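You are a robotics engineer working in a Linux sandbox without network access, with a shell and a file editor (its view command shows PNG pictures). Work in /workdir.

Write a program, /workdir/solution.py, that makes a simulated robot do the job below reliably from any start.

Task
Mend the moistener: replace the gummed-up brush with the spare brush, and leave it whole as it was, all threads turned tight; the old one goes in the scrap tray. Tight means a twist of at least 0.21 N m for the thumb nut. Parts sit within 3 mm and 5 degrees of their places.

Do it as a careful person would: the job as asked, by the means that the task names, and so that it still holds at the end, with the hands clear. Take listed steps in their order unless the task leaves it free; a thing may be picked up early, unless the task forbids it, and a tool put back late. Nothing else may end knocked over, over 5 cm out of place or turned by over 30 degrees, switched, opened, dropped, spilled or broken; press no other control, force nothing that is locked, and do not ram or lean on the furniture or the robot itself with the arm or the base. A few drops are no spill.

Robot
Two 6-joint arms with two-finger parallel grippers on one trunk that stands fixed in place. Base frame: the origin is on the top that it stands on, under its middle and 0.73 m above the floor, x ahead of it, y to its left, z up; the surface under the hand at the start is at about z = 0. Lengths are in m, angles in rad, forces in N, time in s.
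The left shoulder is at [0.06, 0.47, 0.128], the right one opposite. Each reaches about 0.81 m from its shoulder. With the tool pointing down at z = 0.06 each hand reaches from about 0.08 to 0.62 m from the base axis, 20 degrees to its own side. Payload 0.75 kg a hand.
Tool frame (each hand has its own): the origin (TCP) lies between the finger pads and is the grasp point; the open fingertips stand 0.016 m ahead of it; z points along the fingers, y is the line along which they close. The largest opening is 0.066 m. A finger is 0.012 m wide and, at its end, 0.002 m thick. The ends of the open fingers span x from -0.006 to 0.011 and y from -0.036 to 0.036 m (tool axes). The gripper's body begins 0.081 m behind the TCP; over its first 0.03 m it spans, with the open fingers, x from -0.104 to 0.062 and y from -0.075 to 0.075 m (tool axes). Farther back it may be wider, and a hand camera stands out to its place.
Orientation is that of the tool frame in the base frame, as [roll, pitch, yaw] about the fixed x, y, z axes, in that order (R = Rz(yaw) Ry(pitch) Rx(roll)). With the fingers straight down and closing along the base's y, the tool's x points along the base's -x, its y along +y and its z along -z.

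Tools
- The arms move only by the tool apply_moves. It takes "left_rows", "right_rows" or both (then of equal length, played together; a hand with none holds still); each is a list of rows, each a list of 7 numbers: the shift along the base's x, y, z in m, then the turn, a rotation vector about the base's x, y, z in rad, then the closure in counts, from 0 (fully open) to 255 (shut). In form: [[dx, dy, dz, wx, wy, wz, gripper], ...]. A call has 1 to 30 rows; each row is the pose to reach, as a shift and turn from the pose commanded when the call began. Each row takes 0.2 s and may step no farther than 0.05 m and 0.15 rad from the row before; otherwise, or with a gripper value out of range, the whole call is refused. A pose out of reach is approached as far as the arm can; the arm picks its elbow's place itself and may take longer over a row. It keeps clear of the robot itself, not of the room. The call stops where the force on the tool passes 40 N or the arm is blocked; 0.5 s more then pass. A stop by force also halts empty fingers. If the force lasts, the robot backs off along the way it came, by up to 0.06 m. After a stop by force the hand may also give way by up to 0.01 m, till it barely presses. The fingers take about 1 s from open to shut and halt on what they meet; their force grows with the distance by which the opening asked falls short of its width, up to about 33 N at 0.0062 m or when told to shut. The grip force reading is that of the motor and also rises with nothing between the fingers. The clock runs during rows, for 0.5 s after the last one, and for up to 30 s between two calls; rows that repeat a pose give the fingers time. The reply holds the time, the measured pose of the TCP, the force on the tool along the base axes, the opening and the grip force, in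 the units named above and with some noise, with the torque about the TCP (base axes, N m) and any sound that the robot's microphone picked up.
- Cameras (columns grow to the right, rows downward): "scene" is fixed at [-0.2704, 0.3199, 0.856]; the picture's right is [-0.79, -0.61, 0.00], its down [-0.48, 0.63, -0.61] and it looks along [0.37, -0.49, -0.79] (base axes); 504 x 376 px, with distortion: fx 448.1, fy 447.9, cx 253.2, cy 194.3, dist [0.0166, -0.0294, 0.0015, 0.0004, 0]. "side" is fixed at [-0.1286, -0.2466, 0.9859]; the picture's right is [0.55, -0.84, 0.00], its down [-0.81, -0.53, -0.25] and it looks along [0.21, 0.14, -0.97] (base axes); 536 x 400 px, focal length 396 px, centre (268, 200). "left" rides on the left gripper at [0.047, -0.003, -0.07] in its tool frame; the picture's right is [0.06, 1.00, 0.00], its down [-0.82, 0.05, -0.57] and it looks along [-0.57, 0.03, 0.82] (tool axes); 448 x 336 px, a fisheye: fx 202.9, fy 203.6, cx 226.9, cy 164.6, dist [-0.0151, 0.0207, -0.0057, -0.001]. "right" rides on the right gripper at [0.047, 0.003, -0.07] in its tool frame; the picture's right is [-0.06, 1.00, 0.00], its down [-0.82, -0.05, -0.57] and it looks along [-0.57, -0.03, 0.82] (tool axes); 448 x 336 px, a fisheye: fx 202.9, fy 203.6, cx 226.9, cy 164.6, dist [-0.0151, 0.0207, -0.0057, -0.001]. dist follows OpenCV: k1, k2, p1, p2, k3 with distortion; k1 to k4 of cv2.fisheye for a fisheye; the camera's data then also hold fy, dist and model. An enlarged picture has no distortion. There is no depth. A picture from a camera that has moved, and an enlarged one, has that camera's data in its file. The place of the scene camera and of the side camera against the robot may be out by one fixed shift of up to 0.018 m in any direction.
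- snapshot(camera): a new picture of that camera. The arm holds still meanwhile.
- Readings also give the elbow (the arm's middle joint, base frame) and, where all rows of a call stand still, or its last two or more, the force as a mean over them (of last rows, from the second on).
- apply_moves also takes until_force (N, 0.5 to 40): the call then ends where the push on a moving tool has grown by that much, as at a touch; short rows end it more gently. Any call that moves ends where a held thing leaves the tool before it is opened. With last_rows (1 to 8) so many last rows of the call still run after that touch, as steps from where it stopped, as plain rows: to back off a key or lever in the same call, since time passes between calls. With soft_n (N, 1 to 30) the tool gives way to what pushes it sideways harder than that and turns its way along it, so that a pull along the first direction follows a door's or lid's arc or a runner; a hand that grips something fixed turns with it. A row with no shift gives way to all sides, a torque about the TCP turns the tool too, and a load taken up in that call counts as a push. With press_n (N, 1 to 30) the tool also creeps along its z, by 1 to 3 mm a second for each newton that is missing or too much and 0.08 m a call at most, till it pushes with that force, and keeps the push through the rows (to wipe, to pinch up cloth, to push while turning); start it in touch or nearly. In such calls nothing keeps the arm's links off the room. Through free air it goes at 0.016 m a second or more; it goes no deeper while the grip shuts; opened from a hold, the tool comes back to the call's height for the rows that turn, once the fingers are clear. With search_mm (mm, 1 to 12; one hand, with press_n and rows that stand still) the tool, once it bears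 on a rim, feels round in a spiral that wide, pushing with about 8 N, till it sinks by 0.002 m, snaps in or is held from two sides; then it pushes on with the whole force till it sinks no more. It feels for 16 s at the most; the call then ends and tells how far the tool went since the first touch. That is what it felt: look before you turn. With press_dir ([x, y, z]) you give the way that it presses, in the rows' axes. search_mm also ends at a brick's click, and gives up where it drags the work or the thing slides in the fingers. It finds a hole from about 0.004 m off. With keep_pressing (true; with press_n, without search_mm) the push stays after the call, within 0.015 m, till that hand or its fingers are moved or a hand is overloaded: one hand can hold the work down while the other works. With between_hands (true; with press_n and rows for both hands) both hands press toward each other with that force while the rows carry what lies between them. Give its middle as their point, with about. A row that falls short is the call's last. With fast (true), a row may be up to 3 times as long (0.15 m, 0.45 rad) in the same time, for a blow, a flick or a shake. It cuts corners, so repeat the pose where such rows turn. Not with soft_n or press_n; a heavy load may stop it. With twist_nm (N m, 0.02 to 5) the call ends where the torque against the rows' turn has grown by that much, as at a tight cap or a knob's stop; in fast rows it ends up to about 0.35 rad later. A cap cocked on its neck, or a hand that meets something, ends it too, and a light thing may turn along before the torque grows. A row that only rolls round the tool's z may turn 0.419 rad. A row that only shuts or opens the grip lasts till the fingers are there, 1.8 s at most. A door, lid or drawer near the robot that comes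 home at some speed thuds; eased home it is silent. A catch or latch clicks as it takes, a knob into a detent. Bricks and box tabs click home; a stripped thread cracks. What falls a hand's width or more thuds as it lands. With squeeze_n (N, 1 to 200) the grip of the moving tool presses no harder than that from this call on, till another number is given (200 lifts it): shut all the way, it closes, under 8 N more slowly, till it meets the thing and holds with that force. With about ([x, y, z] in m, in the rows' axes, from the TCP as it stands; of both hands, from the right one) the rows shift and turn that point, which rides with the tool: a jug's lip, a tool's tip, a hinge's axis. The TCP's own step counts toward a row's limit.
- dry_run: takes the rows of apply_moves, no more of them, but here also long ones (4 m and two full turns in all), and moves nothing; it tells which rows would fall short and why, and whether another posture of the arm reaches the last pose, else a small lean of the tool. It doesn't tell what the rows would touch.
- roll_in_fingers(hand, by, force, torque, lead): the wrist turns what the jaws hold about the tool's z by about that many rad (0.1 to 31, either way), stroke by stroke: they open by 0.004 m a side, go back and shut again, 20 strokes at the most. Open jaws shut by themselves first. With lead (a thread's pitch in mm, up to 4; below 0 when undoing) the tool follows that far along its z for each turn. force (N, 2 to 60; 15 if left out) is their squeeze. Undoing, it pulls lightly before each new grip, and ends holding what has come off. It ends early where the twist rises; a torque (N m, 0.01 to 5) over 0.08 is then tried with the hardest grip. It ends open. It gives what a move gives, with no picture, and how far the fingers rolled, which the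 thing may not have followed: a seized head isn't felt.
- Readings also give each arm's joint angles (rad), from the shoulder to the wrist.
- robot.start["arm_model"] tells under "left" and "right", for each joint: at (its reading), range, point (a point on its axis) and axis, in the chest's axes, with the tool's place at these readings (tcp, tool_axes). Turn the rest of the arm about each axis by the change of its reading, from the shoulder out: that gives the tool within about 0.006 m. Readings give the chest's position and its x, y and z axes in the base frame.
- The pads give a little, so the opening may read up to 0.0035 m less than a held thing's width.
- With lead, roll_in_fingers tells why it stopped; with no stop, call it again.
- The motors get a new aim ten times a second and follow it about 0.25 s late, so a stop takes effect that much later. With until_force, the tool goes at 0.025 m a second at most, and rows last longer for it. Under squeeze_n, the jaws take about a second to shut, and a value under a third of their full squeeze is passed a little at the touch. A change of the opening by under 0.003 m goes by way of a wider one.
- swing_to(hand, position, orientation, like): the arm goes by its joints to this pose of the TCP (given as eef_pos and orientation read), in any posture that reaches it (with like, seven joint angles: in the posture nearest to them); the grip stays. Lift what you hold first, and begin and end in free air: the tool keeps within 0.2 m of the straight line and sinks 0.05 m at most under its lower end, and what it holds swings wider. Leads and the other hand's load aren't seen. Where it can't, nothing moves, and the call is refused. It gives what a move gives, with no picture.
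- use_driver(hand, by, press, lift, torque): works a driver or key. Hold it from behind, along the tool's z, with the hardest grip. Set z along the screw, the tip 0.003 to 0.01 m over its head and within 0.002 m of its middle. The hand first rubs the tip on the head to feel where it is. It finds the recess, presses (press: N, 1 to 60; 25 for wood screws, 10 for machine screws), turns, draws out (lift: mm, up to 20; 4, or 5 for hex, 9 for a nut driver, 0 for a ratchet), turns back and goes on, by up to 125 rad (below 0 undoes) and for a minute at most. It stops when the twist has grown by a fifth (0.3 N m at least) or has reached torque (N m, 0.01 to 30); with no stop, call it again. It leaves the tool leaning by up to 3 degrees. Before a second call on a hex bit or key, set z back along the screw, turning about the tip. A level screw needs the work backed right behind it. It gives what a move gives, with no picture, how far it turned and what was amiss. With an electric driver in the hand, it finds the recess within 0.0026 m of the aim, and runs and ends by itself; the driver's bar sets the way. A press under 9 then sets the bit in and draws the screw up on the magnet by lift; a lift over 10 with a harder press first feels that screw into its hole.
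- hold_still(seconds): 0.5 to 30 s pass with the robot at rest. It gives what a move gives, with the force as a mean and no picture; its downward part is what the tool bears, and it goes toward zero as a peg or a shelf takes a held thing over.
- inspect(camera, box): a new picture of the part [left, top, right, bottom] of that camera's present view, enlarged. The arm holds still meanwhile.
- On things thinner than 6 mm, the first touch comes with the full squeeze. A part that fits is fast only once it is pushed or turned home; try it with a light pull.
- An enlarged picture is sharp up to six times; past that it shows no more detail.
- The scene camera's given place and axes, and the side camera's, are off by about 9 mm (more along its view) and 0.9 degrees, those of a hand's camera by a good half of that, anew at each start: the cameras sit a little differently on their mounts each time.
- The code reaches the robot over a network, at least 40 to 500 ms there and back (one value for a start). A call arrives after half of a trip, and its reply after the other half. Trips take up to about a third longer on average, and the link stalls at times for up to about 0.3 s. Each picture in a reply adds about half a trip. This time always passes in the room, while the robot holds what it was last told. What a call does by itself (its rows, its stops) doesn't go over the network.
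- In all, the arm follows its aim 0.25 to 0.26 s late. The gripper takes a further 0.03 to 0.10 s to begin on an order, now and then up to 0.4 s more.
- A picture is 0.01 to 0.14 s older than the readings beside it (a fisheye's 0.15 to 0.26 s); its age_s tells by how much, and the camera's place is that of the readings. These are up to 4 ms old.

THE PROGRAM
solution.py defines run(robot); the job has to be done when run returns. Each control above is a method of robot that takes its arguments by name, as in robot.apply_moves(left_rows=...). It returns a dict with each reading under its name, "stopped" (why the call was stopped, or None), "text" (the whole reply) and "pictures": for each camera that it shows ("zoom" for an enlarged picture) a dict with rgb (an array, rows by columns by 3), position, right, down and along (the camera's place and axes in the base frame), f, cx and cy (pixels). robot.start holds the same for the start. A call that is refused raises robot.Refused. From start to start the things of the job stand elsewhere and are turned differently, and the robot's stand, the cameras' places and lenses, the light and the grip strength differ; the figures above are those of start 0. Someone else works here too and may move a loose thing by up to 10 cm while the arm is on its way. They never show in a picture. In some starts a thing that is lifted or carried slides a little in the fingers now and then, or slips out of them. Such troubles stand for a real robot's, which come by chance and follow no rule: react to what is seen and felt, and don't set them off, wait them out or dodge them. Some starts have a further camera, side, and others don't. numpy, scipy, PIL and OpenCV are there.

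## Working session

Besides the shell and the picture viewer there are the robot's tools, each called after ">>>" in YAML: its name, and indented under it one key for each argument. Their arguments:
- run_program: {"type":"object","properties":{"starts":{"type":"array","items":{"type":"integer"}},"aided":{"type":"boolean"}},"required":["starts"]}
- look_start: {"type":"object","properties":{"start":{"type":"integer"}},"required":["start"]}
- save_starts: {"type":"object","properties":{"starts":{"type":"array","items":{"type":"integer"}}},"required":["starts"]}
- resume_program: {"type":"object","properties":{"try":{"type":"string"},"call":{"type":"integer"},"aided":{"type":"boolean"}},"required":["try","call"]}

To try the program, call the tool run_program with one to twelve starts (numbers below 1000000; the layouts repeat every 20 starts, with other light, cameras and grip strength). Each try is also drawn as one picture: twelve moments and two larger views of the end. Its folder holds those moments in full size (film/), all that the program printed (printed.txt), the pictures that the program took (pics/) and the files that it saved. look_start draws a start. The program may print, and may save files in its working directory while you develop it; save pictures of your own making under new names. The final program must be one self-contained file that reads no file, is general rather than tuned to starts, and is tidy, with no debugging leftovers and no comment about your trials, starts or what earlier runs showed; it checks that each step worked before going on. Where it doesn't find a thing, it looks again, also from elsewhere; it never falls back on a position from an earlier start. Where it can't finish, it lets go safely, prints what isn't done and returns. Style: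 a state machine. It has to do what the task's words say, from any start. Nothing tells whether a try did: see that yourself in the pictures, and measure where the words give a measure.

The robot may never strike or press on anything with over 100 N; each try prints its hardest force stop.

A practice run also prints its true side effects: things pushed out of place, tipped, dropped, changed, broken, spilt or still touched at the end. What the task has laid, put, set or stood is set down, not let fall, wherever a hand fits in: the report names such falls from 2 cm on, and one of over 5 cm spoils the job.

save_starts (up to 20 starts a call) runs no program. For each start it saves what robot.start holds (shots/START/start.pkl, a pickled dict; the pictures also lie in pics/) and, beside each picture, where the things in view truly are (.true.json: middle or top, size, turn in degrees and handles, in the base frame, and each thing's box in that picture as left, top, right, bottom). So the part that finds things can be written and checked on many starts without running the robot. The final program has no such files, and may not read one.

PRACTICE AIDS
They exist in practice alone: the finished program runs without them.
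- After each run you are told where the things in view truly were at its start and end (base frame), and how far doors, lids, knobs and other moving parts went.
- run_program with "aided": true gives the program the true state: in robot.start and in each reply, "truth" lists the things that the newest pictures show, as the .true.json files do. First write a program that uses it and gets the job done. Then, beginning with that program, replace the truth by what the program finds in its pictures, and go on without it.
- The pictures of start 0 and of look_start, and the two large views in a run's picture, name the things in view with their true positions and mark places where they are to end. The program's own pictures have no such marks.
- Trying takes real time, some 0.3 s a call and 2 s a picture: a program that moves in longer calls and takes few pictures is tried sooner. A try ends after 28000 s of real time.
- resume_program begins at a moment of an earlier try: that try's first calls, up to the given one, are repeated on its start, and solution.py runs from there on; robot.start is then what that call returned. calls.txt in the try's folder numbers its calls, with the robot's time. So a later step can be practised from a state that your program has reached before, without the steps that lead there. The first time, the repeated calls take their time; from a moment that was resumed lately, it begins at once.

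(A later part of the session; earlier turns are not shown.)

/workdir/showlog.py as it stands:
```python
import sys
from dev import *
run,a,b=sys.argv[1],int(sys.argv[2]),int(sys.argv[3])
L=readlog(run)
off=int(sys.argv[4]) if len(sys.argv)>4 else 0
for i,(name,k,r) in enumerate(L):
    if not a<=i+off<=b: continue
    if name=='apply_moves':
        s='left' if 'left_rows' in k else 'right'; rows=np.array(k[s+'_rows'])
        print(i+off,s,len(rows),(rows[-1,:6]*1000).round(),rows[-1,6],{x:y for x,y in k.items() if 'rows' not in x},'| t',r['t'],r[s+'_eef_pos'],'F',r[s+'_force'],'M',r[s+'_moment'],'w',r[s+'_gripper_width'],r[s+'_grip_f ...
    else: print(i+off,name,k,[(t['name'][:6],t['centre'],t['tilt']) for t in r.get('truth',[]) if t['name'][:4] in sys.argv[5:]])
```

```bash
cd /workdir; for s in 0 3 5 6 7; do echo "=========== $s"; grep -v "lower " runs/015_start$s/printed.txt | cut -c1-260 | sed -n '1,200p' | awk '/fetch_nut/{exit} {print}'; done
```

```text
=========== 0
== checkpoint 0 survey
   real 15 TRUTH [('spare ', [0.062, -0.277, 0.042], -77.0, 0), ('keeper', [0.19, -0.05, 0.056], -90.0, 0), ('thumb ', [0.19, -0.126, 0.055], -90.0, 0), ('gummed', [0.19, -0.05, 0.044], -90.0, 0), ('scrap ', [0.18, 0.19, 0.02], -90.0, 0)]
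== checkpoint 12 undo_nut
   saw moistener 0.69 [-14.3   5.1   1.1  41.4  66.4  -7. ]
   saw moistener 0.77 [ 0.   0.8  0.8  8.7 -4.7 11.1]
   saw thumb nut 0.79 [ 0.1  0.2 -2.1 20.9 -0.1 88.6]
   real 108 TRUTH [('spare ', [0.062, -0.277, 0.042], -77.0, 0), ('keeper', [0.19, -0.05, 0.056], -90.0, 0), ('thumb ', [0.19, -0.126, 0.108], 148.0, 1), ('gummed', [0.19, -0.05, 0.044], -90.0, 0), ('scrap ', [0.18, 0.19, 0.02], -90.0, 0)]
== checkpoint 68 park_nut
   real 128 TRUTH [('spare ', [0.062, -0.277, 0.042], -77.0, 0), ('keeper', [0.19, -0.05, 0.056], -90.0, 0), ('thumb ', [0.179, -0.221, 0.013], -23.0, 0), ('gummed', [0.19, -0.05, 0.044], -90.0, 0), ('scrap ', [0.18, 0.19, 0.02], -90.0, 0)]
== checkpoint 80 take_plate
   chose right 0.03 [-1.  0.  0.]
   saw moistener 0.85 [-0.7 -1.6 -2.  -5.2 -8.  -5.5]
   saw moistener 0.80 [ 0.4  0.5  0.1  0.3  3.1 -1. ]
   grabbed keeper plate 0.0113
   saw keeper plate 0.75 [ 0.4 -0.3 -0.  -1.1  8.   4.5]
   real 153 TRUTH [('spare ', [0.062, -0.277, 0.042], -77.0, 0), ('keeper', [0.191, -0.05, 0.116], -90.0, 0), ('thumb ', [0.179, -0.221, 0.013], -23.0, 0), ('gummed', [0.19, -0.05, 0.044], -90.0, 0), ('scrap ', [0.18, 0.19, 0.02], -90.0, 0)]
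== checkpoint 99 park_plate
   real 171 TRUTH [('spare ', [0.062, -0.277, 0.042], -77.0, 0), ('keeper', [0.416, -0.496, 0.018], -90.0, 0), ('thumb ', [0.179, -0.221, 0.013], -23.0, 0), ('gummed', [0.19, -0.05, 0.044], -90.0, 0), ('scrap ', [0.18, 0.19, 0.02], -90.0, 0)]
== checkpoint 111 take_old
   chose left 0.01 [-0.  1.  0.]
   saw moistener 0.85 [-15.9  -4.4   3.2 -49.9 114.5 -34. ]
   saw moistener 0.70 [ 0.4 -1.3  0.   4.1 -4.4  0.5]
   grabbed gummed-up brush 0.0116
   saw gummed-up brush 0.63 [-1.  -1.1  0.2  4.1  3.5 -3.1]
   real 200 TRUTH [('spare ', [0.062, -0.277, 0.042], -77.0, 0), ('keeper', [0.416, -0.496, 0.018], -90.0, 0), ('thumb ', [0.179, -0.221, 0.013], -23.0, 0), ('gummed', [0.19, -0.052, 0.132], -90.0, 0), ('scrap ', [0.18, 0.19, 0.02], -90.0, 0)]
== checkpoint 132 scrap_old
   saw scrap tray 0.79 [ 0.1 -3.9 -0.4 -4.2 -9.8 -1.7]
   real 216 TRUTH [('spare ', [0.062, -0.277, 0.042], -77.0, 0), ('keeper', [0.416, -0.496, 0.018], -90.0, 0), ('thumb ', [0.179, -0.221, 0.013], -23.0, 0), ('gummed', [0.179, 0.19, 0.04], -90.0, 0), ('scrap ', [0.18, 0.19, 0.02], -90.0, 0)]
== checkpoint 144 take_spare
   chose right 0.01 [-0. -1.  0.]
   saw spare brush 0.81 [-2.5  2.   5.3 -0.5 12.1  3. ]
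   saw spare brush 0.77 [ 0.2  1.  -0.6 -0.3 -3.4  0.2]
   grabbed spare brush 0.012
   saw spare brush 0.66 [  0.9   0.9  -0.7  14.1 -15.7   0.4]
   real 243 TRUTH [('spare ', [0.063, -0.277, 0.1], -77.0, 1), ('keeper', [0.416, -0.496, 0.018], -90.0, 0), ('thumb ', [0.179, -0.221, 0.013], -23.0, 0), ('gummed', [0.179, 0.19, 0.04], -90.0, 0), ('scrap ', [0.18, 0.19, 0.02], -90.0, 0)]
== checkpoint 164 seat_spare
   saw moistener 0.80 [-0.8  0.6  1.  -2.4  6.5  0.2]
   saw spare brush 0.66 [-0.5  0.5 -2.1 68.2 35.4  2.1]
   saw moistener 0.80 [-0.  -0.1 -0.6  2.3  0.  -0.7]
   saw spare brush 0.70 [-0.2 -0.   0.   3.5 -2.2 12.6]
   real 289 TRUTH [('spare ', [0.19, -0.051, 0.054], -91.0, 21), ('keeper', [0.416, -0.496, 0.018], -90.0, 0), ('thumb ', [0.179, -0.221, 0.013], -23.0, 0), ('gummed', [0.179, 0.19, 0.04], -90.0, 0), ('scrap ', [0.18, 0.19, 0.02], -90.0, 0)]
== checkpoint 203 fetch_plate
   chose right 0.03 [-1.  0.  0.]
   saw keeper plate 0.79 [-1.5 -0.2 -0.2  6.8 11.   3.2]
   saw keeper plate 0.73 [ 0.  -0.  -0.2 -0.  -1.8  2.8]
   grabbed keeper plate 0.0112
   saw keeper plate 0.64 [ 0.7  0.  -0.7  4.1  3.2  1.9]
   real 309 TRUTH [('spare ', [0.19, -0.051, 0.054], -91.0, 21), ('keeper', [0.415, -0.495, 0.077], -90.0, 0), ('thumb ', [0.179, -0.221, 0.013], -23.0, 0), ('gummed', [0.179, 0.19, 0.04], -90.0, 0), ('scrap ', [0.18, 0.19, 0.02], -90.0, 0)]
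== checkpoint 223 seat_plate
   saw moistener 0.83 [ 0.5 -1.2 -0.4 10.6 -7.8  1.2]
   saw keeper plate 0.78 [-0.2 -0.1  0.6 -4.1  3.5 -1.2]
   saw moistener 0.83 [ 0.3  1.   0.1 -3.6  2.7 -0.9]
   saw keeper plate 0.78 [ 0.1  0.1 -0.3  2.3 -0.7  1.6]
   real 340 TRUTH [('spare ', [0.19, -0.055, 0.055], -90.0, 24), ('keeper', [0.191, -0.056, 0.09], -90.0, 11), ('thumb ', [0.179, -0.221, 0.013], -23.0, 0), ('gummed', [0.179, 0.19, 0.04], -90.0, 0), ('scrap ', [0.18, 0.19, 0.02], -90.0, 0)]
=========== 3
== checkpoint 0 survey
   real 14 TRUTH [('spare ', [0.296, -0.219, 0.042], -89.0, 0), ('keeper', [0.24, 0.0, 0.056], -90.0, 0), ('thumb ', [0.24, -0.076, 0.055], -90.0, 0), ('gummed', [0.24, 0.0, 0.044], -90.0, 0), ('scrap ', [0.23, 0.24, 0.02], -90.0, 0)]
== checkpoint 13 undo_nut
   saw moistener 0.67 [-0.9  0.4 -1.6 12.6 10.1 -2. ]
   saw moistener 0.74 [-0.5  1.7  0.1  7.5  3.7  1.1]
   saw thumb nut 0.31 [-0.1  0.4 -1.9 -5.  20.4  8.4]
   real 119 TRUTH [('spare ', [0.296, -0.219, 0.042], -89.0, 0), ('keeper', [0.24, 0.0, 0.056], -90.0, 0), ('thumb ', [0.239, -0.077, 0.107], 148.0, 2), ('gummed', [0.24, 0.0, 0.044], -90.0, 0), ('scrap ', [0.23, 0.24, 0.02], -90.0, 0)]
== checkpoint 72 park_nut
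   real 139 TRUTH [('spare ', [0.296, -0.219, 0.042], -89.0, 0), ('keeper', [0.24, 0.0, 0.056], -90.0, 0), ('thumb ', [0.178, -0.162, 0.013], -16.0, 0), ('gummed', [0.24, 0.0, 0.044], -90.0, 0), ('scrap ', [0.23, 0.24, 0.02], -90.0, 0)]
== checkpoint 84 take_plate
   chose left 0.02 [-1.  0.  0.]
   saw moistener 0.84 [ -1.8 -10.3  -2.  -36.6 -16.7  10.9]
   saw moistener 0.72 [ 1.5 -0.5  0.7  2.4 -3.5 -4.6]
   grabbed keeper plate 0.0114
   saw keeper plate 0.81 [-0.2  0.2 -0.8 -9.4  8.7  5.3]
   real 166 TRUTH [('spare ', [0.296, -0.219, 0.042], -89.0, 0), ('keeper', [0.241, 0.0, 0.117], -90.0, 0), ('thumb ', [0.178, -0.162, 0.013], -16.0, 0), ('gummed', [0.24, 0.0, 0.044], -90.0, 0), ('scrap ', [0.23, 0.24, 0.02], -90.0, 0)]
== checkpoint 104 park_plate
   real 181 TRUTH [('spare ', [0.296, -0.219, 0.042], -89.0, 0), ('keeper', [0.334, 0.476, 0.018], -91.0, 0), ('thumb ', [0.178, -0.162, 0.013], -16.0, 0), ('gummed', [0.24, 0.0, 0.044], -90.0, 0), ('scrap ', [0.23, 0.24, 0.02], -90.0, 0)]
== checkpoint 114 take_old
   chose left 0.01 [-0.  1.  0.]
   saw moistener 0.76 [-2.4  0.6 -1.7 -1.4 15.   1.7]
   saw moistener 0.58 [ 0.2 -0.1 -1.6 -1.5 17.2  2.6]
   grabbed gummed-up brush 0.0119
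   saw gummed-up brush 0.64 [ -0.2  -0.9  -0.5  -2.5 -23.8   2.1]
   real 213 TRUTH [('spare ', [0.296, -0.219, 0.042], -89.0, 0), ('keeper', [0.334, 0.476, 0.018], -91.0, 0), ('thumb ', [0.178, -0.162, 0.013], -16.0, 0), ('gummed', [0.241, -0.002, 0.13], -90.0, 0), ('scrap ', [0.23, 0.24, 0.02], -90.0, 0)]
== checkpoint 137 scrap_old
   saw scrap tray 0.83 [ -0.1  -0.5  -0.7   6.5 -12.1  -1.5]
   real 230 TRUTH [('spare ', [0.296, -0.219, 0.042], -89.0, 0), ('keeper', [0.334, 0.476, 0.018], -91.0, 0), ('thumb ', [0.178, -0.162, 0.013], -16.0, 0), ('gummed', [0.231, 0.241, 0.04], -89.0, 0), ('scrap ', [0.23, 0.24, 0.02], -90.0, 0)]
== checkpoint 149 take_spare
   chose right 0.02 [-0. -1.  0.]
   saw spare brush 0.77 [ 1.9 -1.   0.2 -8.7 -1.1  5.1]
   saw spare brush 0.75 [-0.5  0.2  0.8  9.5 -3.   0.5]
   grabbed spare brush 0.0115
   saw spare brush 0.58 [  0.4   1.4  -0.4   5.  -29.1   8.8]
   real 261 TRUTH [('spare ', [0.295, -0.22, 0.103], -88.0, 0), ('keeper', [0.334, 0.476, 0.018], -91.0, 0), ('thumb ', [0.178, -0.162, 0.013], -16.0, 0), ('gummed', [0.231, 0.241, 0.04], -89.0, 0), ('scrap ', [0.23, 0.24, 0.02], -90.0, 0)]
== checkpoint 172 seat_spare
   saw moistener 0.70 [  0.3  -1.8  -0.2 -13.9 -12.5  -0.6]
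   saw spare brush 0.61 [ -0.4   1.1  -1.9  39.6   6.2 -25.6]
   saw moistener 0.73 [ 0.3  0.1 -0.2  2.7  0.8 -2. ]
   saw spare brush 0.61 [-0.4 -0.9  0.6 21.6 20.2 16.3]
   real 310 TRUTH [('spare ', [0.24, 0.0, 0.044], -90.0, 0), ('keeper', [0.334, 0.476, 0.018], -91.0, 0), ('thumb ', [0.178, -0.162, 0.013], -16.0, 0), ('gummed', [0.231, 0.241, 0.04], -89.0, 0), ('scrap ', [0.23, 0.24, 0.02], -90.0, 0)]
== checkpoint 215 fetch_plate
   chose left 0.02 [-1.  0.  0.]
   saw keeper plate 0.79 [ -0.4   2.8   1.7  16.9  -1.8 -19.1]
   saw keeper plate 0.78 [-0.  -0.7 -0.1 -0.3  0.2 -1.9]
   grabbed keeper plate 0.0113
   saw keeper plate 0.71 [ 0.7 -0.3 -0.4 -3.3 -6.6  1. ]
   real 329 TRUTH [('spare ', [0.24, 0.0, 0.044], -90.0, 0), ('keeper', [0.336, 0.476, 0.077], -91.0, 0), ('thumb ', [0.178, -0.162, 0.013], -16.0, 0), ('gummed', [0.231, 0.241, 0.04], -89.0, 0), ('scrap ', [0.23, 0.24, 0.02], -90.0, 0)]
== checkpoint 235 seat_plate
   saw moistener 0.44 [ 11.6   1.7  11.4  87.9 -95.1  59.3]
   saw keeper plate 0.80 [-0.1 -0.2  0.2  3.7  3.1 -2.1]
   saw moistener 0.40 [  0.2  -1.7  10.8   2.5 -21.4  -2.6]
   saw keeper plate 0.71 [-0.   0.1  0.2 -8.2  4.8 -0.6]
   real 373 TRUTH [('spare ', [0.24, -0.001, 0.044], -90.0, 0), ('keeper', [0.245, -0.014, 0.098], -86.0, 0), ('thumb ', [0.178, -0.162, 0.013], -16.0, 0), ('gummed', [0.231, 0.241, 0.04], -89.0, 0), ('scrap ', [0.23, 0.24, 0.02], -90.0, 0)]
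=========== 5
== checkpoint 0 survey
   real 14 TRUTH [('spare ', [0.203, -0.16, 0.042], -51.0, 0), ('keeper', [0.24, 0.05, 0.056], -90.0, 0), ('thumb ', [0.24, -0.026, 0.055], -90.0, 0), ('gummed', [0.24, 0.05, 0.044], -90.0, 0), ('scrap ', [0.23, 0.29, 0.02], -90.0, 0)]
== checkpoint 12 undo_nut
   saw moistener 0.75 [ 11.5  -8.6  -3.7 -53.4 -77.4  70.2]
   saw moistener 0.86 [ 2.2  2.7  0.5  7.  14.8  0.6]
   saw thumb nut 0.55 [  0.1  -2.   -1.4  -7.3  16.5 -94.2]
   real 121 TRUTH [('spare ', [0.203, -0.16, 0.042], -51.0, 0), ('keeper', [0.24, 0.05, 0.056], -90.0, 0), ('thumb ', [0.24, -0.026, 0.109], 130.0, 1), ('gummed', [0.24, 0.05, 0.044], -90.0, 0), ('scrap ', [0.23, 0.29, 0.02], -90.0, 0)]
== checkpoint 74 park_nut
   real 140 TRUTH [('spare ', [0.203, -0.16, 0.042], -51.0, 0), ('keeper', [0.24, 0.05, 0.056], -90.0, 0), ('thumb ', [0.268, -0.277, 0.013], -27.0, 0), ('gummed', [0.24, 0.05, 0.044], -90.0, 0), ('scrap ', [0.23, 0.29, 0.02], -90.0, 0)]
== checkpoint 86 take_plate
   chose left 0.02 [-1.  0.  0.]
   saw moistener 0.75 [  6.5 -16.7  -0.3 -23.6 -68.6   5. ]
   saw moistener 0.75 [ 0.4 -0.2  0.8  5.9 -1.7 -1.7]
   grabbed keeper plate 0.0113
   saw keeper plate 0.75 [ 0.5 -0.3 -0.6 -0.8 10.1  4.3]
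   real 167 TRUTH [('spare ', [0.203, -0.16, 0.042], -51.0, 0), ('keeper', [0.24, 0.048, 0.119], -90.0, 0), ('thumb ', [0.268, -0.277, 0.013], -27.0, 0), ('gummed', [0.24, 0.05, 0.044], -90.0, 0), ('scrap ', [0.23, 0.29, 0.02], -90.0, 0)]
== checkpoint 105 park_plate
   real 183 TRUTH [('spare ', [0.203, -0.16, 0.042], -51.0, 0), ('keeper', [0.344, 0.477, 0.018], -90.0, 0), ('thumb ', [0.268, -0.277, 0.013], -27.0, 0), ('gummed', [0.24, 0.05, 0.044], -90.0, 0), ('scrap ', [0.23, 0.29, 0.02], -90.0, 0)]
== checkpoint 115 take_old
   chose left 0.01 [-0.  1.  0.]
   saw moistener 0.74 [  2.1  -0.6  -0.9 -14.1   1.9   0.9]
   saw moistener 0.71 [ -0.8  -0.5  -0.   -0.3 -10.7   2.4]
   grabbed gummed-up brush 0.0121
   saw gummed-up brush 0.70 [  0.4  -0.5  -0.2  -6.4 -36.4   7.3]
   real 215 TRUTH [('spare ', [0.203, -0.16, 0.042], -51.0, 0), ('keeper', [0.344, 0.477, 0.018], -90.0, 0), ('thumb ', [0.268, -0.277, 0.013], -27.0, 0), ('gummed', [0.238, 0.05, 0.13], -90.0, 1), ('scrap ', [0.23, 0.29, 0.02], -90.0, 0)]
== checkpoint 137 scrap_old
   saw scrap tray 0.81 [-8.1 -2.6 -3.5 -1.8  1.  -7.4]
   real 233 TRUTH [('spare ', [0.203, -0.16, 0.042], -51.0, 0), ('keeper', [0.344, 0.477, 0.018], -90.0, 0), ('thumb ', [0.268, -0.277, 0.013], -27.0, 0), ('gummed', [0.226, 0.288, 0.04], -91.0, 0), ('scrap ', [0.23, 0.29, 0.02], -90.0, 0)]
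== checkpoint 149 take_spare
   chose right 0.15 [-0.   -0.99 -0.12]
   saw spare brush 0.85 [ -1.1  -8.   -3.6   7.7  -7.7 -11.9]
   saw spare brush 0.87 [ -1.3  -0.7   1.4  -8.7 -11.2   3.2]
   grabbed spare brush 0.0116
   saw spare brush 0.75 [-1.4 -1.4  0.7 16.8  5.9  2.8]
   real 261 TRUTH [('spare ', [0.203, -0.163, 0.103], -52.0, 1), ('keeper', [0.344, 0.477, 0.018], -90.0, 0), ('thumb ', [0.268, -0.277, 0.013], -27.0, 0), ('gummed', [0.226, 0.288, 0.04], -91.0, 0), ('scrap ', [0.23, 0.29, 0.02], -90.0, 0)]
== checkpoint 169 seat_spare
   saw moistener 0.84 [ -1.1  -1.2   1.7   6.7 -18.4  -2.7]
   saw spare brush 0.58 [ 0.1  0.3 -0.4 13.9  0.1 -0.6]
   saw moistener 0.84 [ 0.3 -0.2 -1.3 -4.4  3.2 -4.1]
   saw spare brush 0.57 [-0.  -0.3  0.5 -4.3 -3.3 -1.2]
   real 308 TRUTH [('spare ', [0.24, 0.05, 0.044], -90.0, 0), ('keeper', [0.344, 0.477, 0.018], -90.0, 0), ('thumb ', [0.268, -0.277, 0.013], -27.0, 0), ('gummed', [0.226, 0.288, 0.04], -91.0, 0), ('scrap ', [0.23, 0.29, 0.02], -90.0, 0)]
== checkpoint 208 fetch_plate
   chose left 0.02 [-1.  0.  0.]
   saw keeper plate 0.75 [ 0.6 -0.2  1.7 -4.6  6.8 -1.5]
   saw keeper plate 0.73 [ 0.7  0.1 -0.   7.7  2.1  2.1]
   grabbed keeper plate 0.0114
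   saw keeper plate 0.58 [ 0.1 -0.3 -0.8  2.6  4.6  1.7]
   real 328 TRUTH [('spare ', [0.24, 0.05, 0.044], -90.0, 0), ('keeper', [0.344, 0.477, 0.076], -89.0, 0), ('thumb ', [0.268, -0.277, 0.013], -27.0, 0), ('gummed', [0.226, 0.288, 0.04], -91.0, 0), ('scrap ', [0.23, 0.29, 0.02], -90.0, 0)]
== checkpoint 229 seat_plate
   saw moistener 0.50 [-5.8  2.3  9.8 90.1 14.6 -4.8]
   saw keeper plate 0.73 [ 0.  -0.   0.2  4.   4.1 -0. ]
   saw moistener 0.60 [  3.7  -5.2 -11.2  -5.4  15.9   1.4]
   saw keeper plate 0.70 [ 0.1  0.1 -0.1  1.6 -0.1  0.7]
   real 365 TRUTH [('spare ', [0.24, 0.05, 0.044], -90.0, 0), ('keeper', [0.24, 0.05, 0.056], -90.0, 0), ('thumb ', [0.268, -0.277, 0.013], -27.0, 0), ('gummed', [0.226, 0.288, 0.04], -91.0, 0), ('scrap ', [0.23, 0.29, 0.02], -90.0, 0)]
=========== 6
== checkpoint 0 survey
   real 16 TRUTH [('spare ', [0.192, -0.208, 0.042], -106.0, 0), ('keeper', [0.24, 0.0, 0.056], -90.0, 0), ('thumb ', [0.24, -0.076, 0.055], -90.0, 0), ('gummed', [0.24, 0.0, 0.044], -90.0, 0), ('scrap ', [0.23, 0.24, 0.02], -90.0, 0)]
== checkpoint 12 undo_nut
   saw moistener 0.73 [ -5.1 -12.6  -2.5 -26.5  64.   38.9]
   saw moistener 0.85 [-0.7 -1.3  0.   2.7 18.9  2.2]
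   saw thumb nut 0.36 [-0.2  0.3 -1.2  5.1 13.4 23.5]
   real 102 TRUTH [('spare ', [0.192, -0.208, 0.042], -106.0, 0), ('keeper', [0.24, 0.0, 0.056], -90.0, 0), ('thumb ', [0.241, -0.076, 0.108], 142.0, 2), ('gummed', [0.24, 0.0, 0.044], -90.0, 0), ('scrap ', [0.23, 0.24, 0.02], -90.0, 0)]
== checkpoint 60 park_nut
   real 123 TRUTH [('spare ', [0.192, -0.208, 0.042], -106.0, 0), ('keeper', [0.24, 0.0, 0.056], -90.0, 0), ('thumb ', [0.254, -0.324, 0.013], -17.0, 0), ('gummed', [0.24, 0.0, 0.044], -90.0, 0), ('scrap ', [0.23, 0.24, 0.02], -90.0, 0)]
== checkpoint 72 take_plate
   chose left 0.02 [-1.  0.  0.]
   saw moistener 0.86 [ 10.    7.   -9.5  47.3 -69.1 -72.9]
   saw moistener 0.73 [ 0.5 -0.2  1.8 -4.   4.5  4.5]
   grabbed keeper plate 0.0114
   saw keeper plate 0.81 [ 1.  -0.2 -5.4 -6.8  9.6 -1.7]
   real 148 TRUTH [('spare ', [0.192, -0.208, 0.042], -106.0, 0), ('keeper', [0.241, -0.002, 0.114], -89.0, 0), ('thumb ', [0.254, -0.324, 0.013], -17.0, 0), ('gummed', [0.24, 0.0, 0.044], -90.0, 0), ('scrap ', [0.23, 0.24, 0.02], -90.0, 0)]
== checkpoint 91 park_plate
   real 163 TRUTH [('spare ', [0.192, -0.208, 0.042], -106.0, 0), ('keeper', [0.329, 0.485, 0.018], -90.0, 0), ('thumb ', [0.254, -0.324, 0.013], -17.0, 0), ('gummed', [0.24, 0.0, 0.044], -90.0, 0), ('scrap ', [0.23, 0.24, 0.02], -90.0, 0)]
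== checkpoint 101 take_old
   chose left 0.01 [-0.  1.  0.]
   saw moistener 0.78 [-0.9  0.5 -2.1 13.7 10.4 -5.9]
   saw moistener 0.71 [ 0.5  0.7  1.  -2.1 -1.9  1.6]
   grabbed gummed-up brush 0.0119
   saw gummed-up brush 0.66 [-0.7 -1.4  0.2  2.8 -8.7 -1.7]
   real 193 TRUTH [('spare ', [0.192, -0.208, 0.042], -106.0, 0), ('keeper', [0.329, 0.485, 0.018], -90.0, 0), ('thumb ', [0.254, -0.324, 0.013], -17.0, 0), ('gummed', [0.239, 0.002, 0.13], -90.0, 1), ('scrap ', [0.23, 0.24, 0.02], -90.0, 0)]
== checkpoint 121 scrap_old
   saw scrap tray 0.80 [-2.2 -1.3 -6.3 -1.9 -8.1  1. ]
   real 209 TRUTH [('spare ', [0.192, -0.208, 0.042], -106.0, 0), ('keeper', [0.329, 0.485, 0.018], -90.0, 0), ('thumb ', [0.254, -0.324, 0.013], -17.0, 0), ('gummed', [0.228, 0.24, 0.04], -90.0, 0), ('scrap ', [0.23, 0.24, 0.02], -90.0, 0)]
== checkpoint 133 take_spare
   chose right 0.01 [-0. -1.  0.]
   saw spare brush 0.85 [  4.7  -1.4  -1.    1.5 -27.6  -0.3]
   saw spare brush 0.80 [-0.9  0.9  0.6 -6.5 -1.9  1.6]
   grabbed spare brush 0.0119
   saw spare brush 0.81 [-0.6  0.5  0.5 18.5 -9.6 -0.2]
   real 233 TRUTH [('spare ', [0.191, -0.207, 0.101], -106.0, 1), ('keeper', [0.329, 0.485, 0.018], -90.0, 0), ('thumb ', [0.254, -0.324, 0.013], -17.0, 0), ('gummed', [0.228, 0.24, 0.04], -90.0, 0), ('scrap ', [0.23, 0.24, 0.02], -90.0, 0)]
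== checkpoint 152 seat_spare
   saw moistener 0.77 [  0.6   1.5   1.6  -1.3 -23.4  -4.5]
   saw spare brush 0.67 [  0.2  -0.4   2.2 -11.5 -26.2  -6.1]
   saw moistener 0.82 [ 0.5  0.2 -0.5  4.  -1.3 -4.3]
   saw spare brush 0.67 [ 0.  -1.2  0.5 -2.4 -0.2 -0.7]
   real 278 TRUTH [('spare ', [0.24, 0.0, 0.044], -90.0, 0), ('keeper', [0.329, 0.485, 0.018], -90.0, 0), ('thumb ', [0.254, -0.324, 0.013], -17.0, 0), ('gummed', [0.228, 0.24, 0.04], -90.0, 0), ('scrap ', [0.23, 0.24, 0.02], -90.0, 0)]
== checkpoint 189 fetch_plate
   chose left 0.02 [-1.  0.  0.]
   saw keeper plate 0.82 [ -0.8  -1.7  -7.4  -5.4 -15.8   0.7]
   saw keeper plate 0.82 [-0.8  0.4  0.6  2.7  0.3  0.5]
   grabbed keeper plate 0.0115
   saw keeper plate 0.61 [-0.4  0.4  0.8 -1.1  0.7  1.2]
   real 302 TRUTH [('spare ', [0.24, 0.0, 0.044], -90.0, 0), ('keeper', [0.329, 0.487, 0.077], -90.0, 0), ('thumb ', [0.254, -0.324, 0.013], -17.0, 0), ('gummed', [0.228, 0.24, 0.04], -90.0, 0), ('scrap ', [0.23, 0.24, 0.02], -90.0, 0)]
== checkpoint 209 seat_plate
   saw moistener 0.71 [ 1.2 -2.1 -3.1 -5.5 -8.4 -6.8]
   saw keeper plate 0.77 [ 0.1 -0.2  0.3  1.5 11.3  0.2]
   saw moistener 0.70 [-0.1  1.1  1.2  3.1  4.7  7.8]
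   saw keeper plate 0.79 [-0.2  0.1 -0.1 -1.1 -7.7  0.1]
   real 344 TRUTH [('spare ', [0.24, -0.001, 0.044], -90.0, 0), ('keeper', [0.24, -0.001, 0.056], -90.0, 0), ('thumb ', [0.254, -0.324, 0.013], -17.0, 0), ('gummed', [0.228, 0.24, 0.04], -90.0, 0), ('scrap ', [0.23, 0.24, 0.02], -90.0, 0)]
=========== 7
== checkpoint 0 survey
   real 17 TRUTH [('spare ', [0.17, -0.204, 0.042], -73.0, 0), ('keeper', [0.29, 0.0, 0.056], -90.0, 0), ('thumb ', [0.29, -0.076, 0.055], -90.0, 0), ('gummed', [0.29, 0.0, 0.044], -90.0, 0), ('scrap ', [0.28, 0.24, 0.02], -90.0, 0)]
== checkpoint 12 undo_nut
   saw moistener 0.78 [  4.7  -6.2  -3.1 -22.6  -0.  -17.1]
   saw moistener 0.84 [-0.9 -1.3 -0.5 -4.9  2.9  7.2]
   saw thumb nut 0.34 [ 0.2  0.5 -0.8  7.3 17.7  2.1]
   real 119 TRUTH [('spare ', [0.17, -0.204, 0.042], -73.0, 0), ('keeper', [0.29, 0.0, 0.056], -90.0, 0), ('thumb ', [0.291, -0.075, 0.108], 145.0, 1), ('gummed', [0.29, 0.0, 0.044], -90.0, 0), ('scrap ', [0.28, 0.24, 0.02], -90.0, 0)]
== checkpoint 68 park_nut
   real 137 TRUTH [('spare ', [0.17, -0.204, 0.042], -73.0, 0), ('keeper', [0.29, 0.0, 0.056], -90.0, 0), ('thumb ', [0.279, -0.281, 0.013], -13.0, 0), ('gummed', [0.29, 0.0, 0.044], -90.0, 0), ('scrap ', [0.28, 0.24, 0.02], -90.0, 0)]
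== checkpoint 80 take_plate
   chose left 0.02 [-1.  0.  0.]
   saw moistener 0.85 [ -7.3  -8.5   2.  -52.5  18.  -18.5]
   saw moistener 0.80 [ 0.3 -0.6  0.4  1.5  1.  -0.7]
   grabbed keeper plate 0.0115
   saw keeper plate 0.81 [ 0.2  0.3 -0.2 -9.5  6.9 -1.1]
   real 163 TRUTH [('spare ', [0.17, -0.204, 0.042], -73.0, 0), ('keeper', [0.291, 0.0, 0.119], -90.0, 0), ('thumb ', [0.279, -0.281, 0.013], -13.0, 0), ('gummed', [0.29, 0.0, 0.044], -90.0, 0), ('scrap ', [0.28, 0.24, 0.02], -90.0, 0)]
== checkpoint 101 park_plate
   real 183 TRUTH [('spare ', [0.17, -0.204, 0.042], -73.0, 0), ('keeper', [0.33, 0.474, 0.018], -90.0, 0), ('thumb ', [0.279, -0.281, 0.013], -13.0, 0), ('gummed', [0.29, 0.0, 0.044], -90.0, 0), ('scrap ', [0.28, 0.24, 0.02], -90.0, 0)]
== checkpoint 111 take_old
   chose left 0.02 [-0.  1.  0.]
   saw moistener 0.79 [-1.5  1.2 -1.4 -1.5  9.6 -1.9]
   saw moistener 0.76 [-0.  -0.8  0.9  0.1 -2.4  1. ]
   grabbed gummed-up brush 0.0121
   saw gummed-up brush 0.69 [ -0.1  -0.1  -1.8  -7.2 -27.   11.5]
   real 214 TRUTH [('spare ', [0.17, -0.204, 0.042], -73.0, 0), ('keeper', [0.33, 0.474, 0.018], -90.0, 0), ('thumb ', [0.279, -0.281, 0.013], -13.0, 0), ('gummed', [0.291, -0.001, 0.128], -90.0, 1), ('scrap ', [0.28, 0.24, 0.02], -90.0, 0)]
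== checkpoint 134 scrap_old
   saw scrap tray 0.88 [ 0.3 -2.7 -0.2 -0.2 -5.9 -0. ]
   real 233 TRUTH [('spare ', [0.17, -0.204, 0.042], -73.0, 0), ('keeper', [0.33, 0.474, 0.018], -90.0, 0), ('thumb ', [0.279, -0.281, 0.013], -13.0, 0), ('gummed', [0.278, 0.24, 0.04], -91.0, 0), ('scrap ', [0.28, 0.24, 0.02], -90.0, 0)]
== checkpoint 146 take_spare
   chose right 0.01 [-0. -1.  0.]
   saw spare brush 0.83 [ 1.8  0.1 -1.6  7.5  9.8 -9.3]
   saw spare brush 0.84 [ -0.3   0.    0.8   0.5 -15.1   0.7]
   grabbed spare brush 0.0117
   saw spare brush 0.67 [ -0.3  -0.6   0.5   1.5 -16.7  -9.4]
   real 261 TRUTH [('spare ', [0.17, -0.204, 0.103], -73.0, 0), ('keeper', [0.33, 0.474, 0.018], -90.0, 0), ('thumb ', [0.279, -0.281, 0.013], -13.0, 0), ('gummed', [0.278, 0.24, 0.04], -91.0, 0), ('scrap ', [0.28, 0.24, 0.02], -90.0, 0)]
== checkpoint 166 seat_spare
   saw moistener 0.80 [-0.1  2.1  0.5 11.  -4.  -3.2]
   saw spare brush 0.60 [-0.   0.2 -1.5  9.1  2.4 -2.9]
   saw moistener 0.85 [ 0.5  0.7  0.5 -1.2  0.1 -1. ]
   saw spare brush 0.69 [-0.1  0.  -0.1 -2.2  4.2 10.1]
   real 312 TRUTH [('spare ', [0.29, 0.0, 0.044], -90.0, 0), ('keeper', [0.33, 0.474, 0.018], -90.0, 0), ('thumb ', [0.279, -0.281, 0.013], -13.0, 0), ('gummed', [0.278, 0.24, 0.04], -91.0, 0), ('scrap ', [0.28, 0.24, 0.02], -90.0, 0)]
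== checkpoint 206 fetch_plate
   chose left 0.02 [-1.  0.  0.]
   saw keeper plate 0.79 [  0.6   0.5   2.4 -10.2   5.4  -1.2]
   saw keeper plate 0.11 [-0.1 -0.4 -0.2  0.2  0.3 -9.7]
   grabbed keeper plate 0.0
   DROPPED keeper plate in fetch_plate call 224 from [0.3331 0.4794 0.0124] None elbow: [-0.0173, -0.5176, 0.4236]
left joints allow a turn about the tool's z of: [2.793, -3.316]
chest position: [-0.0, 0.0001, 0.1279]
chest axes: [[1.0, 0.0, 0.0], [0.0, 1.0, 0.0], [0.0, 0.0, 1.0]]
   now {'name': 'keeper plate', 'centre': [0.262, 0.537, 0.018], 'size': [0.184, 0.1, 0.036], 'yaw': -91.0, 'tilt': 0, 'foot_top_z': [0.0, 0.036]}
   real 330 TRUTH [('spare ', [0.29, 0.0, 0.044], -90.0, 0), ('keeper', [0.262, 0.537, 0.018], -91.0, 0), ('thumb ', [0.279, -0.281, 0.013], -13.0, 0), ('gummed', [0.278, 0.24, 0.04], -91.0, 0), ('scrap ', [0.28, 0.24, 0.02], -90.0, 0)]
== checkpoint 227 fetch_plate
   chose left 0.02 [-1.  0.  0.]
   saw keeper plate 0.76 [ 1.1  6.3  2.9 -9.2  2.5  6.6]
   saw keeper plate 0.82 [ 0.2  0.6  0.1 -4.5  1.4 -0.4]
   grabbed keeper plate 0.0114
   saw keeper plate 0.70 [ 0.7  0.1 -1.6 -0.6 -1.1 -0.3]
   real 350 TRUTH [('spare ', [0.29, 0.0, 0.044], -90.0, 0), ('keeper', [0.262, 0.535, 0.076], -91.0, 0), ('thumb ', [0.279, -0.281, 0.013], -13.0, 0), ('gummed', [0.278, 0.24, 0.04], -91.0, 0), ('scrap ', [0.28, 0.24, 0.02], -90.0, 0)]
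== checkpoint 248 seat_plate
   saw moistener 0.39 [  -2.9    6.3    7.5  -41.7 -180.3   -4.1]
   saw keeper plate 0.75 [-0.5  0.1 -2.9  1.2  6.9  0.6]
   saw moistener 0.42 [-0.1  2.6 10.6  2.6 -4.7  0.2]
   saw keeper plate 0.80 [-0.1  0.1 -3.1  4.9 -1.1  0.6]
   real 397 TRUTH [('spare ', [0.29, -0.001, 0.044], -90.0, 0), ('keeper', [0.26, 0.087, 0.064], -90.0, 32), ('thumb ', [0.279, -0.281, 0.013], -13.0, 0), ('gummed', [0.278, 0.24, 0.04], -91.0, 0), ('scrap ', [0.28, 0.24, 0.02], -90.0, 0)]
```

View /workdir/runs/015_start1/film.png

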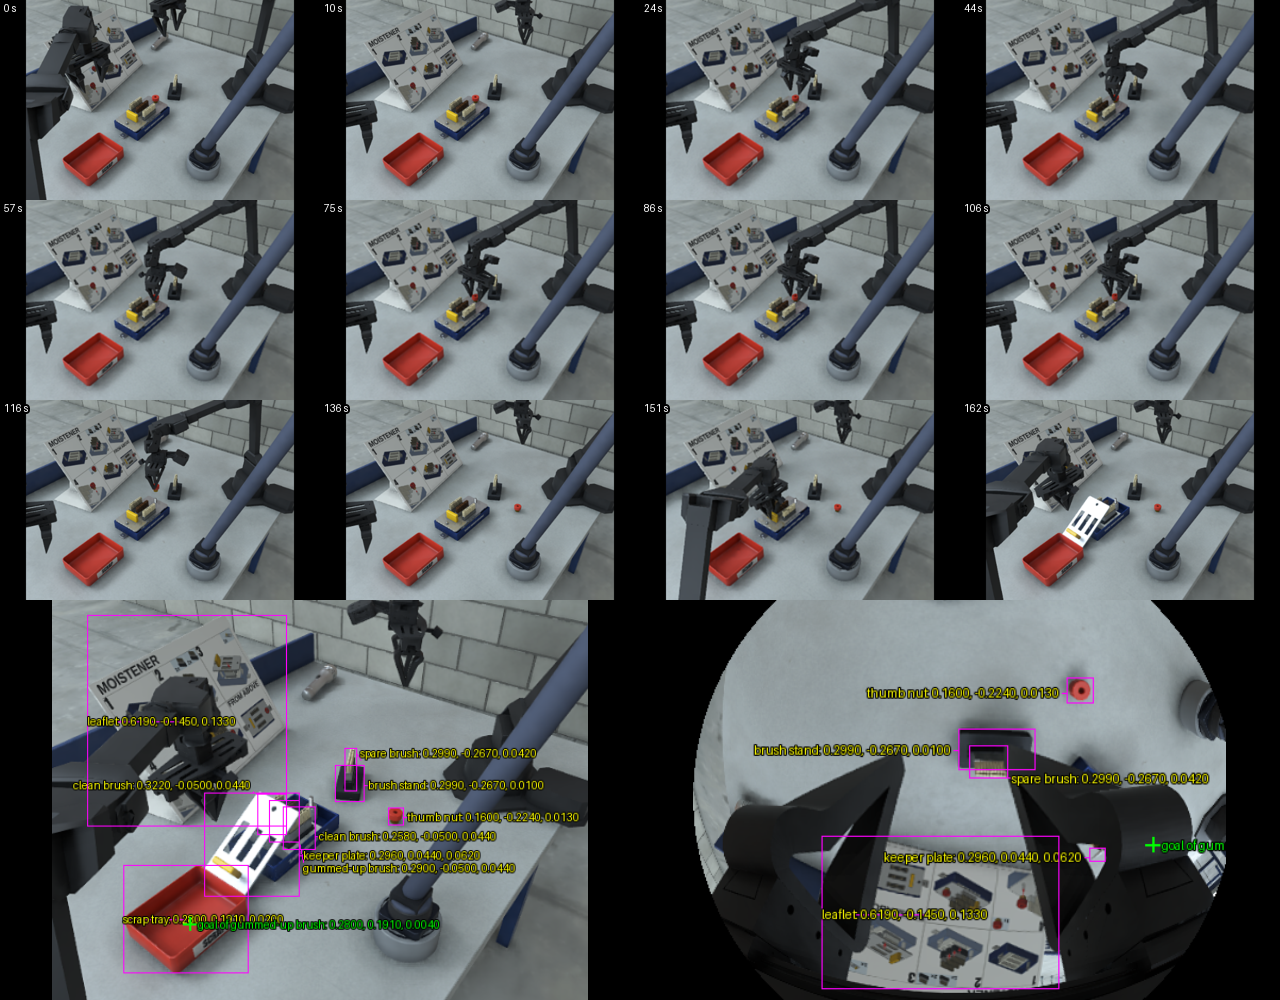

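```bash
cd /workdir && ls runs/015_start1/film runs/015_start1/pics | head -60; python3 showlog.py runs/015_start1 100 112 0 keep; cat dev.py; cat mont.py; sed -n 1,60p dims2.py
```

```text
runs/015_start1/film:
00_0s.png
01_10s.png
02_24s.png
03_44s.png
04_57s.png
05_75s.png
06_86s.png
07_106s.png
08_116s.png
09_136s.png
10_151s.png
11_162s.png

runs/015_start1/pics:
000_left.json
000_left.png
000_right.json
000_right.png
000_scene.json
000_scene.png
000_side.json
000_side.png
001_scene.json
001_scene.png
002_right.json
002_right.png
003_left.json
003_left.png
004_side.json
004_side.png
008_left.json
008_left.png
009_zoom.json
009_zoom.png
011_right.json
011_right.png
012_zoom.json
012_zoom.png
013_scene.json
013_scene.png
015_right.json
015_right.png
016_zoom.json
016_zoom.png
021_right.json
021_right.png
022_zoom.json
022_zoom.png
089_right.json
089_right.png
090_zoom.json
090_zoom.png
091_scene.json
091_scene.png
105_scene.json
105_scene.png
111_left.json
111_left.png
112_zoom.json
100 left 1 [0. 0. 0. 0. 0. 0.] 255.0 {} | t 152.0 [0.2935, 0.0049, 0.0669] F [2.2, -1.7, 7.7] M [0.32, 0.08, -0.01] w 0.0115 32.8  
101 left 2 [  1.  -1.  28. -35. -18.   0.] 255.0 {} | t 153.0 [0.2929, 0.0058, 0.0695] F [2.3, -0.9, -7.9] M [-0.28, -0.12, -0.03] w 0.0115 33.0  
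102 left 3 [ 0.  0. 22. -8.  2. -0.] 255.0 {} | t 154.3 [0.2927, 0.0056, 0.0884] F [1.7, -3.0, -7.3] M [-0.18, -0.19, -0.03] w 0.0115 32.7  
103 left 5 [ 0.  1. 39. -8. -5. -4.] 255.0 {} | t 155.9 [0.2933, 0.0039, 0.1267] F [0.0, -1.1, -7.9] M [-0.17, -0.18, 0.04] w 0.0115 32.9  
104 snapshot {'camera': 'left'} [('keeper', [0.29, -0.052, 0.117], 0)]
105 inspect {'camera': 'left', 'box': [95, 38, 347, 205]} [('keeper', [0.29, -0.052, 0.117], 0)]
106 snapshot {'camera': 'scene'} [('keeper', [0.29, -0.052, 0.118], 0)]
107 left 1 [-1.  1. 21.  2.  1. -2.] 255.0 {} | t 157.5 [0.2931, 0.0038, 0.1466] F [0.2, -0.7, -7.7] M [-0.15, -0.22, 0.0] w 0.0115 33.1  
108 left 14 [ 19. 286. -10.  14. -32.   9.] 255.0 {} | t 159.5 [0.2992, 0.1041, 0.1617] F [-5.3, 8.7, -3.6] M [-0.14, -0.16, 0.0] w 0.0 25.5 stopped in row 7 (left hand): the held thing left the tool; the commanded pose is now the measured one 
109 hold_still {'seconds': 1.5} [('keeper', [0.296, 0.044, 0.062], 31)]
110 snapshot {'camera': 'scene'} [('keeper', [0.296, 0.044, 0.062], 31)]
import json,pickle,glob,os,sys,time
from PIL import Image
def load_src(*names):
    code=''.join(open(f'/workdir/src/{n}.py').read() for n in names)
    open('/tmp/_dev_src.py','w').write(code)
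    exec(compile(code,'/tmp/_dev_src.py','exec'),globals())
def pic(path):
    d=json.load(open(path[:-4]+'.json')); d['rgb']=np.array(Image.open(path).convert('RGB')); return d
def readlog(run):
    out=[]
    with open(run+'/log.pkl','rb') as f:
        while True:
            try: out.append(pickle.load(f))
            except EOFError: return out
def save(img,path='/workdir/pics/m.png'):
    Image.fromarray(img).save(path)
def tile(ims,cols):
    h=max(i.shape[0] for i in ims); w=max(i.shape[1] for i in ims); rows=(len(ims)+cols-1)//cols
    W=np.zeros((h*rows,w*cols,3),np.uint8)
    for k,i in enumerate(ims): W[k//cols*h:k//cols*h+i.shape[0],k%cols*w:k%cols*w+i.shape[1]]=i
    return W
def grid(rgb,S=2,step=20,gamma=0.7):
    im=cv2.resize((255*(rgb/255.)**gamma).astype(np.uint8),None,fx=S,fy=S,interpolation=cv2.INTER_CUBIC)
    for x in range(0,rgb.shape[1],step):
        cv2.putText(im,str(x),(int((x+.5)*S)+2,10),0,0.35,(0,255,0))
        for y in range(0,rgb.shape[0],step): cv2.circle(im,(int((x+.5)*S),int((y+.5)*S)),1,(0,255,0),-1)
    for y in range(0,rgb.shape[0],step): cv2.putText(im,str(y),(0,int((y+.5)*S)),0,0.35,(0,255,0))
    return im
import numpy as np, cv2
np.set_printoptions(precision=4,suppress=True,linewidth=200)
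import sys
from PIL import Image, ImageDraw
def mont(files,out,cols=3,scale=1.0):
    ims=[Image.open(f).convert('RGB') for f in files]
    w=max(i.width for i in ims); h=max(i.height for i in ims)
    w=int(w*scale);h=int(h*scale)
    rows=(len(ims)+cols-1)//cols
    W=Image.new('RGB',(w*cols,h*rows))
    for k,(i,f) in enumerate(zip(ims,files)):
        i=i.resize((int(i.width*scale),int(i.height*scale)),Image.LANCZOS)
        ImageDraw.Draw(i).text((3,3),'/'.join(f.split('/')[-3:]).replace('/pics','')[-40:],fill=(255,255,0))
        W.paste(i,((k%cols)*w,(k//cols)*h))
    W.save(out)
if __name__=='__main__':
    mont(sys.argv[4:],sys.argv[1],int(sys.argv[2]),float(sys.argv[3]))
from dev import *
load_src('geom','vision','fit','models')
from dev import *
from scipy.optimize import least_squares
P=dict(tx=.056,ty=.092,th=.033,wall=.004,piny=.080,ky=.046,kz=.030,mx=.010,my=.038,
       pr=.0075,taby=.0535,tabx=.0235,tabw=.0058,tabz=.073,slx=.0078,sly=.0323,
       fx=.0064,fy=.0308,fz=.0493,sx=.0049,sy=.0298,sz=.0700,bz=.030,
       post=.0107,post2=.0075,studz=.059,studr=.004,pinz=.050,pinr=.004,hole=.0052,stx=.026,sty=.05,stz=.02,str=.0037)
def brush_(P,at,z,mat='cream'):
    return [prism(oblong(.008,.036),z,z+P['bz'],'black',at=at),prism(oblong(P['fx'],P['fy']),z+P['bz'],z+P['fz'],'ferrule',at=at),prism(oblong(P['sx'],P['sy']),z+P['fz'],z+P['sz'],mat,.3,at=at)]
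def tub(P,inner):
    tx,ty,th,w=P['tx'],P['ty'],P['th'],P['wall']
    s=[prism(oblong(tx,ty),0,.004,'blue')]
    for k in(1,-1):
        s+=[prism(oblong(w/2,ty),0,th,'blue',at=(k*(tx-w/2),0)),prism(oblong(tx,w/2),0,th,'blue',at=(0,k*(ty-w/2)))]
    s+=[prism(oblong(tx-w,P['ky']),.004,P['kz'],'white')]
    s+=[prism(oblong(P['mx'],P['my']),P['kz']-.001,P['kz']+.0001,'ferrule',.5,at=(x,0)) for x in(-.032,0,.032)]
    s+=[prism(disc(P['post']),.004,.038,'steel',.3,at=(0,-.076)),prism(disc(P['post2']),.004,.038,'steel',.3,at=(0,P['piny']))]
    s+=[prism(disc(P['studr']),.038,P['studz'],'ferrule',at=(0,-.076)),prism(disc(P['pinr']),.038,P['pinz'],'ferrule',.3,at=(0,P['piny']))]
    for x,m in((-.032,'cream'),(0,'gum'),(.032,'cream')): s+=brush_(P,(x,0),.008,m)
    return s
def plate(P,z=0):
    ring=oblong(.05,.092,P['pr']); sl,sx=P['sly'],P['slx']
    end=np.vstack([ring[:8],[[-.05,sl],[.05,sl]]])
    s=[prism(end,z,z+.004,'steel'),prism(-end,z,z+.004,'steel')]
    xs=[-.05,-.032-sx,-.032+sx,-sx,sx,.032-sx,.032+sx,.05]
    s+=[prism(oblong((b-a)/2,sl),z,z+.004,'steel',at=((a+b)/2,0)) for a,b in zip(xs[::2],xs[1::2])]
    s+=[prism(disc(P['hole']),z+.003,z+.0041,'black',.5,at=(0,y)) for y in(-.076,P['piny'])]
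    return s+[prism(oblong(P['tabx'],P['tabw']),z+.004,z+P['tabz']-.038,'yellow',at=(0,P['taby']))]
def opened(P): return tub(P,1)
def closed(P): return tub(P,0)+plate(P,.038)
def whole(P): return closed(P)+placed(NUT,frame([0,-.076,.042]))
def spare(P): return [prism(oblong(P['stx'],P['sty'],P['str']),0,P['stz'],'black')]+brush_(P,(0,0),.006)
def draw(view,solids,pose,others=(),S=2,im=None,color=(0,255,0)):
    if im is None: im=cv2.resize((255*(view.rgb/255.)**0.7).astype(np.uint8),None,fx=S,fy=S,interpolation=cv2.INTER_CUBIC)
    o=Outline(view,solids,pose,others,spacing=3)
    if len(o.points):
        for p in o.place(pose)[0]: cv2.circle(im,(int((p[0]+.5)*S*8),int((p[1]+.5)*S*8)),6,color,-1,cv2.LINE_AA,3)
    return im
def mount_of(run,name):
    st=readlog(run)[0][2]; v=View(st['pictures'][name])
    from scipy.spatial.transform import Rotation
    return inv(frame(st[name+'_eef_pos'],Rotation.from_euler('xyz',st[name+'_orientation']).as_matrix()))@v.pose
def calibrated(run,name,wide,zoom):
    C=mount_of(run,name); views=[View(pic(f'{run}/pics/{wide}_{name}.png')),View(pic(f'{run}/pics/{zoom}_zoom.png'))]
    S=fingertips(OPENING)
    fits=[refine(views[:1],S,frame([0,0,d])@p,lambda _:[],[0.005]*3+[0.004]*3,(8,5,3),inv(C)) for p in seek(views[0],S,inv(C),0.012,[0.0],1) for d in(-.007,0,.007)]
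    p,q=refine(views,S,max(fits,key=lambda f:f[1])[0],lambda _:[],[0.005]*3+[0.003]*3,(4,3,2),inv(C)); print('calib',name,q,difference(inv(p),C)*1000)
    return inv(p)
if __name__=='__main__':
    run='runs/010_start2'; M=frame([.24,.05,0]); items=[]
    CL,CR=calibrated(run,'left',118,119),calibrated(run,'right','004','005')
    nut=frame([0,0,.022],np.diag([1.,-1,-1]))@frame([0,0,-.008])
    blob=[prism(disc(.0145),0.005,0.020,'hidden',0,at=(0.001,0))]
    for cam,wide,zooms,mk,w in [('right','006',['007'],whole,.066),('right','011',['012'],whole,.066),
          ('right','085',['086','087'],closed,.0265),('right','092',['093','094'],closed,.0265),('right','100',['101','102'],closed,.0265),
          ('left','120',['121'],closed,.066),('left','125',['126'],closed,.066),('left','131',['132'],closed,.02),
          ('left','169',['170','171','172'],opened,.03),('left','174',['175','176','177'],opened,.03),('left','180',['181','182','183'],opened,.03)]:
        C=CL if cam=='left' else CR
        views=[View(pic(f'{run}/pics/{wide}_{cam}.png'))]+[View(pic(f'{run}/pics/{z}_zoom.png')) for z in zooms]
```

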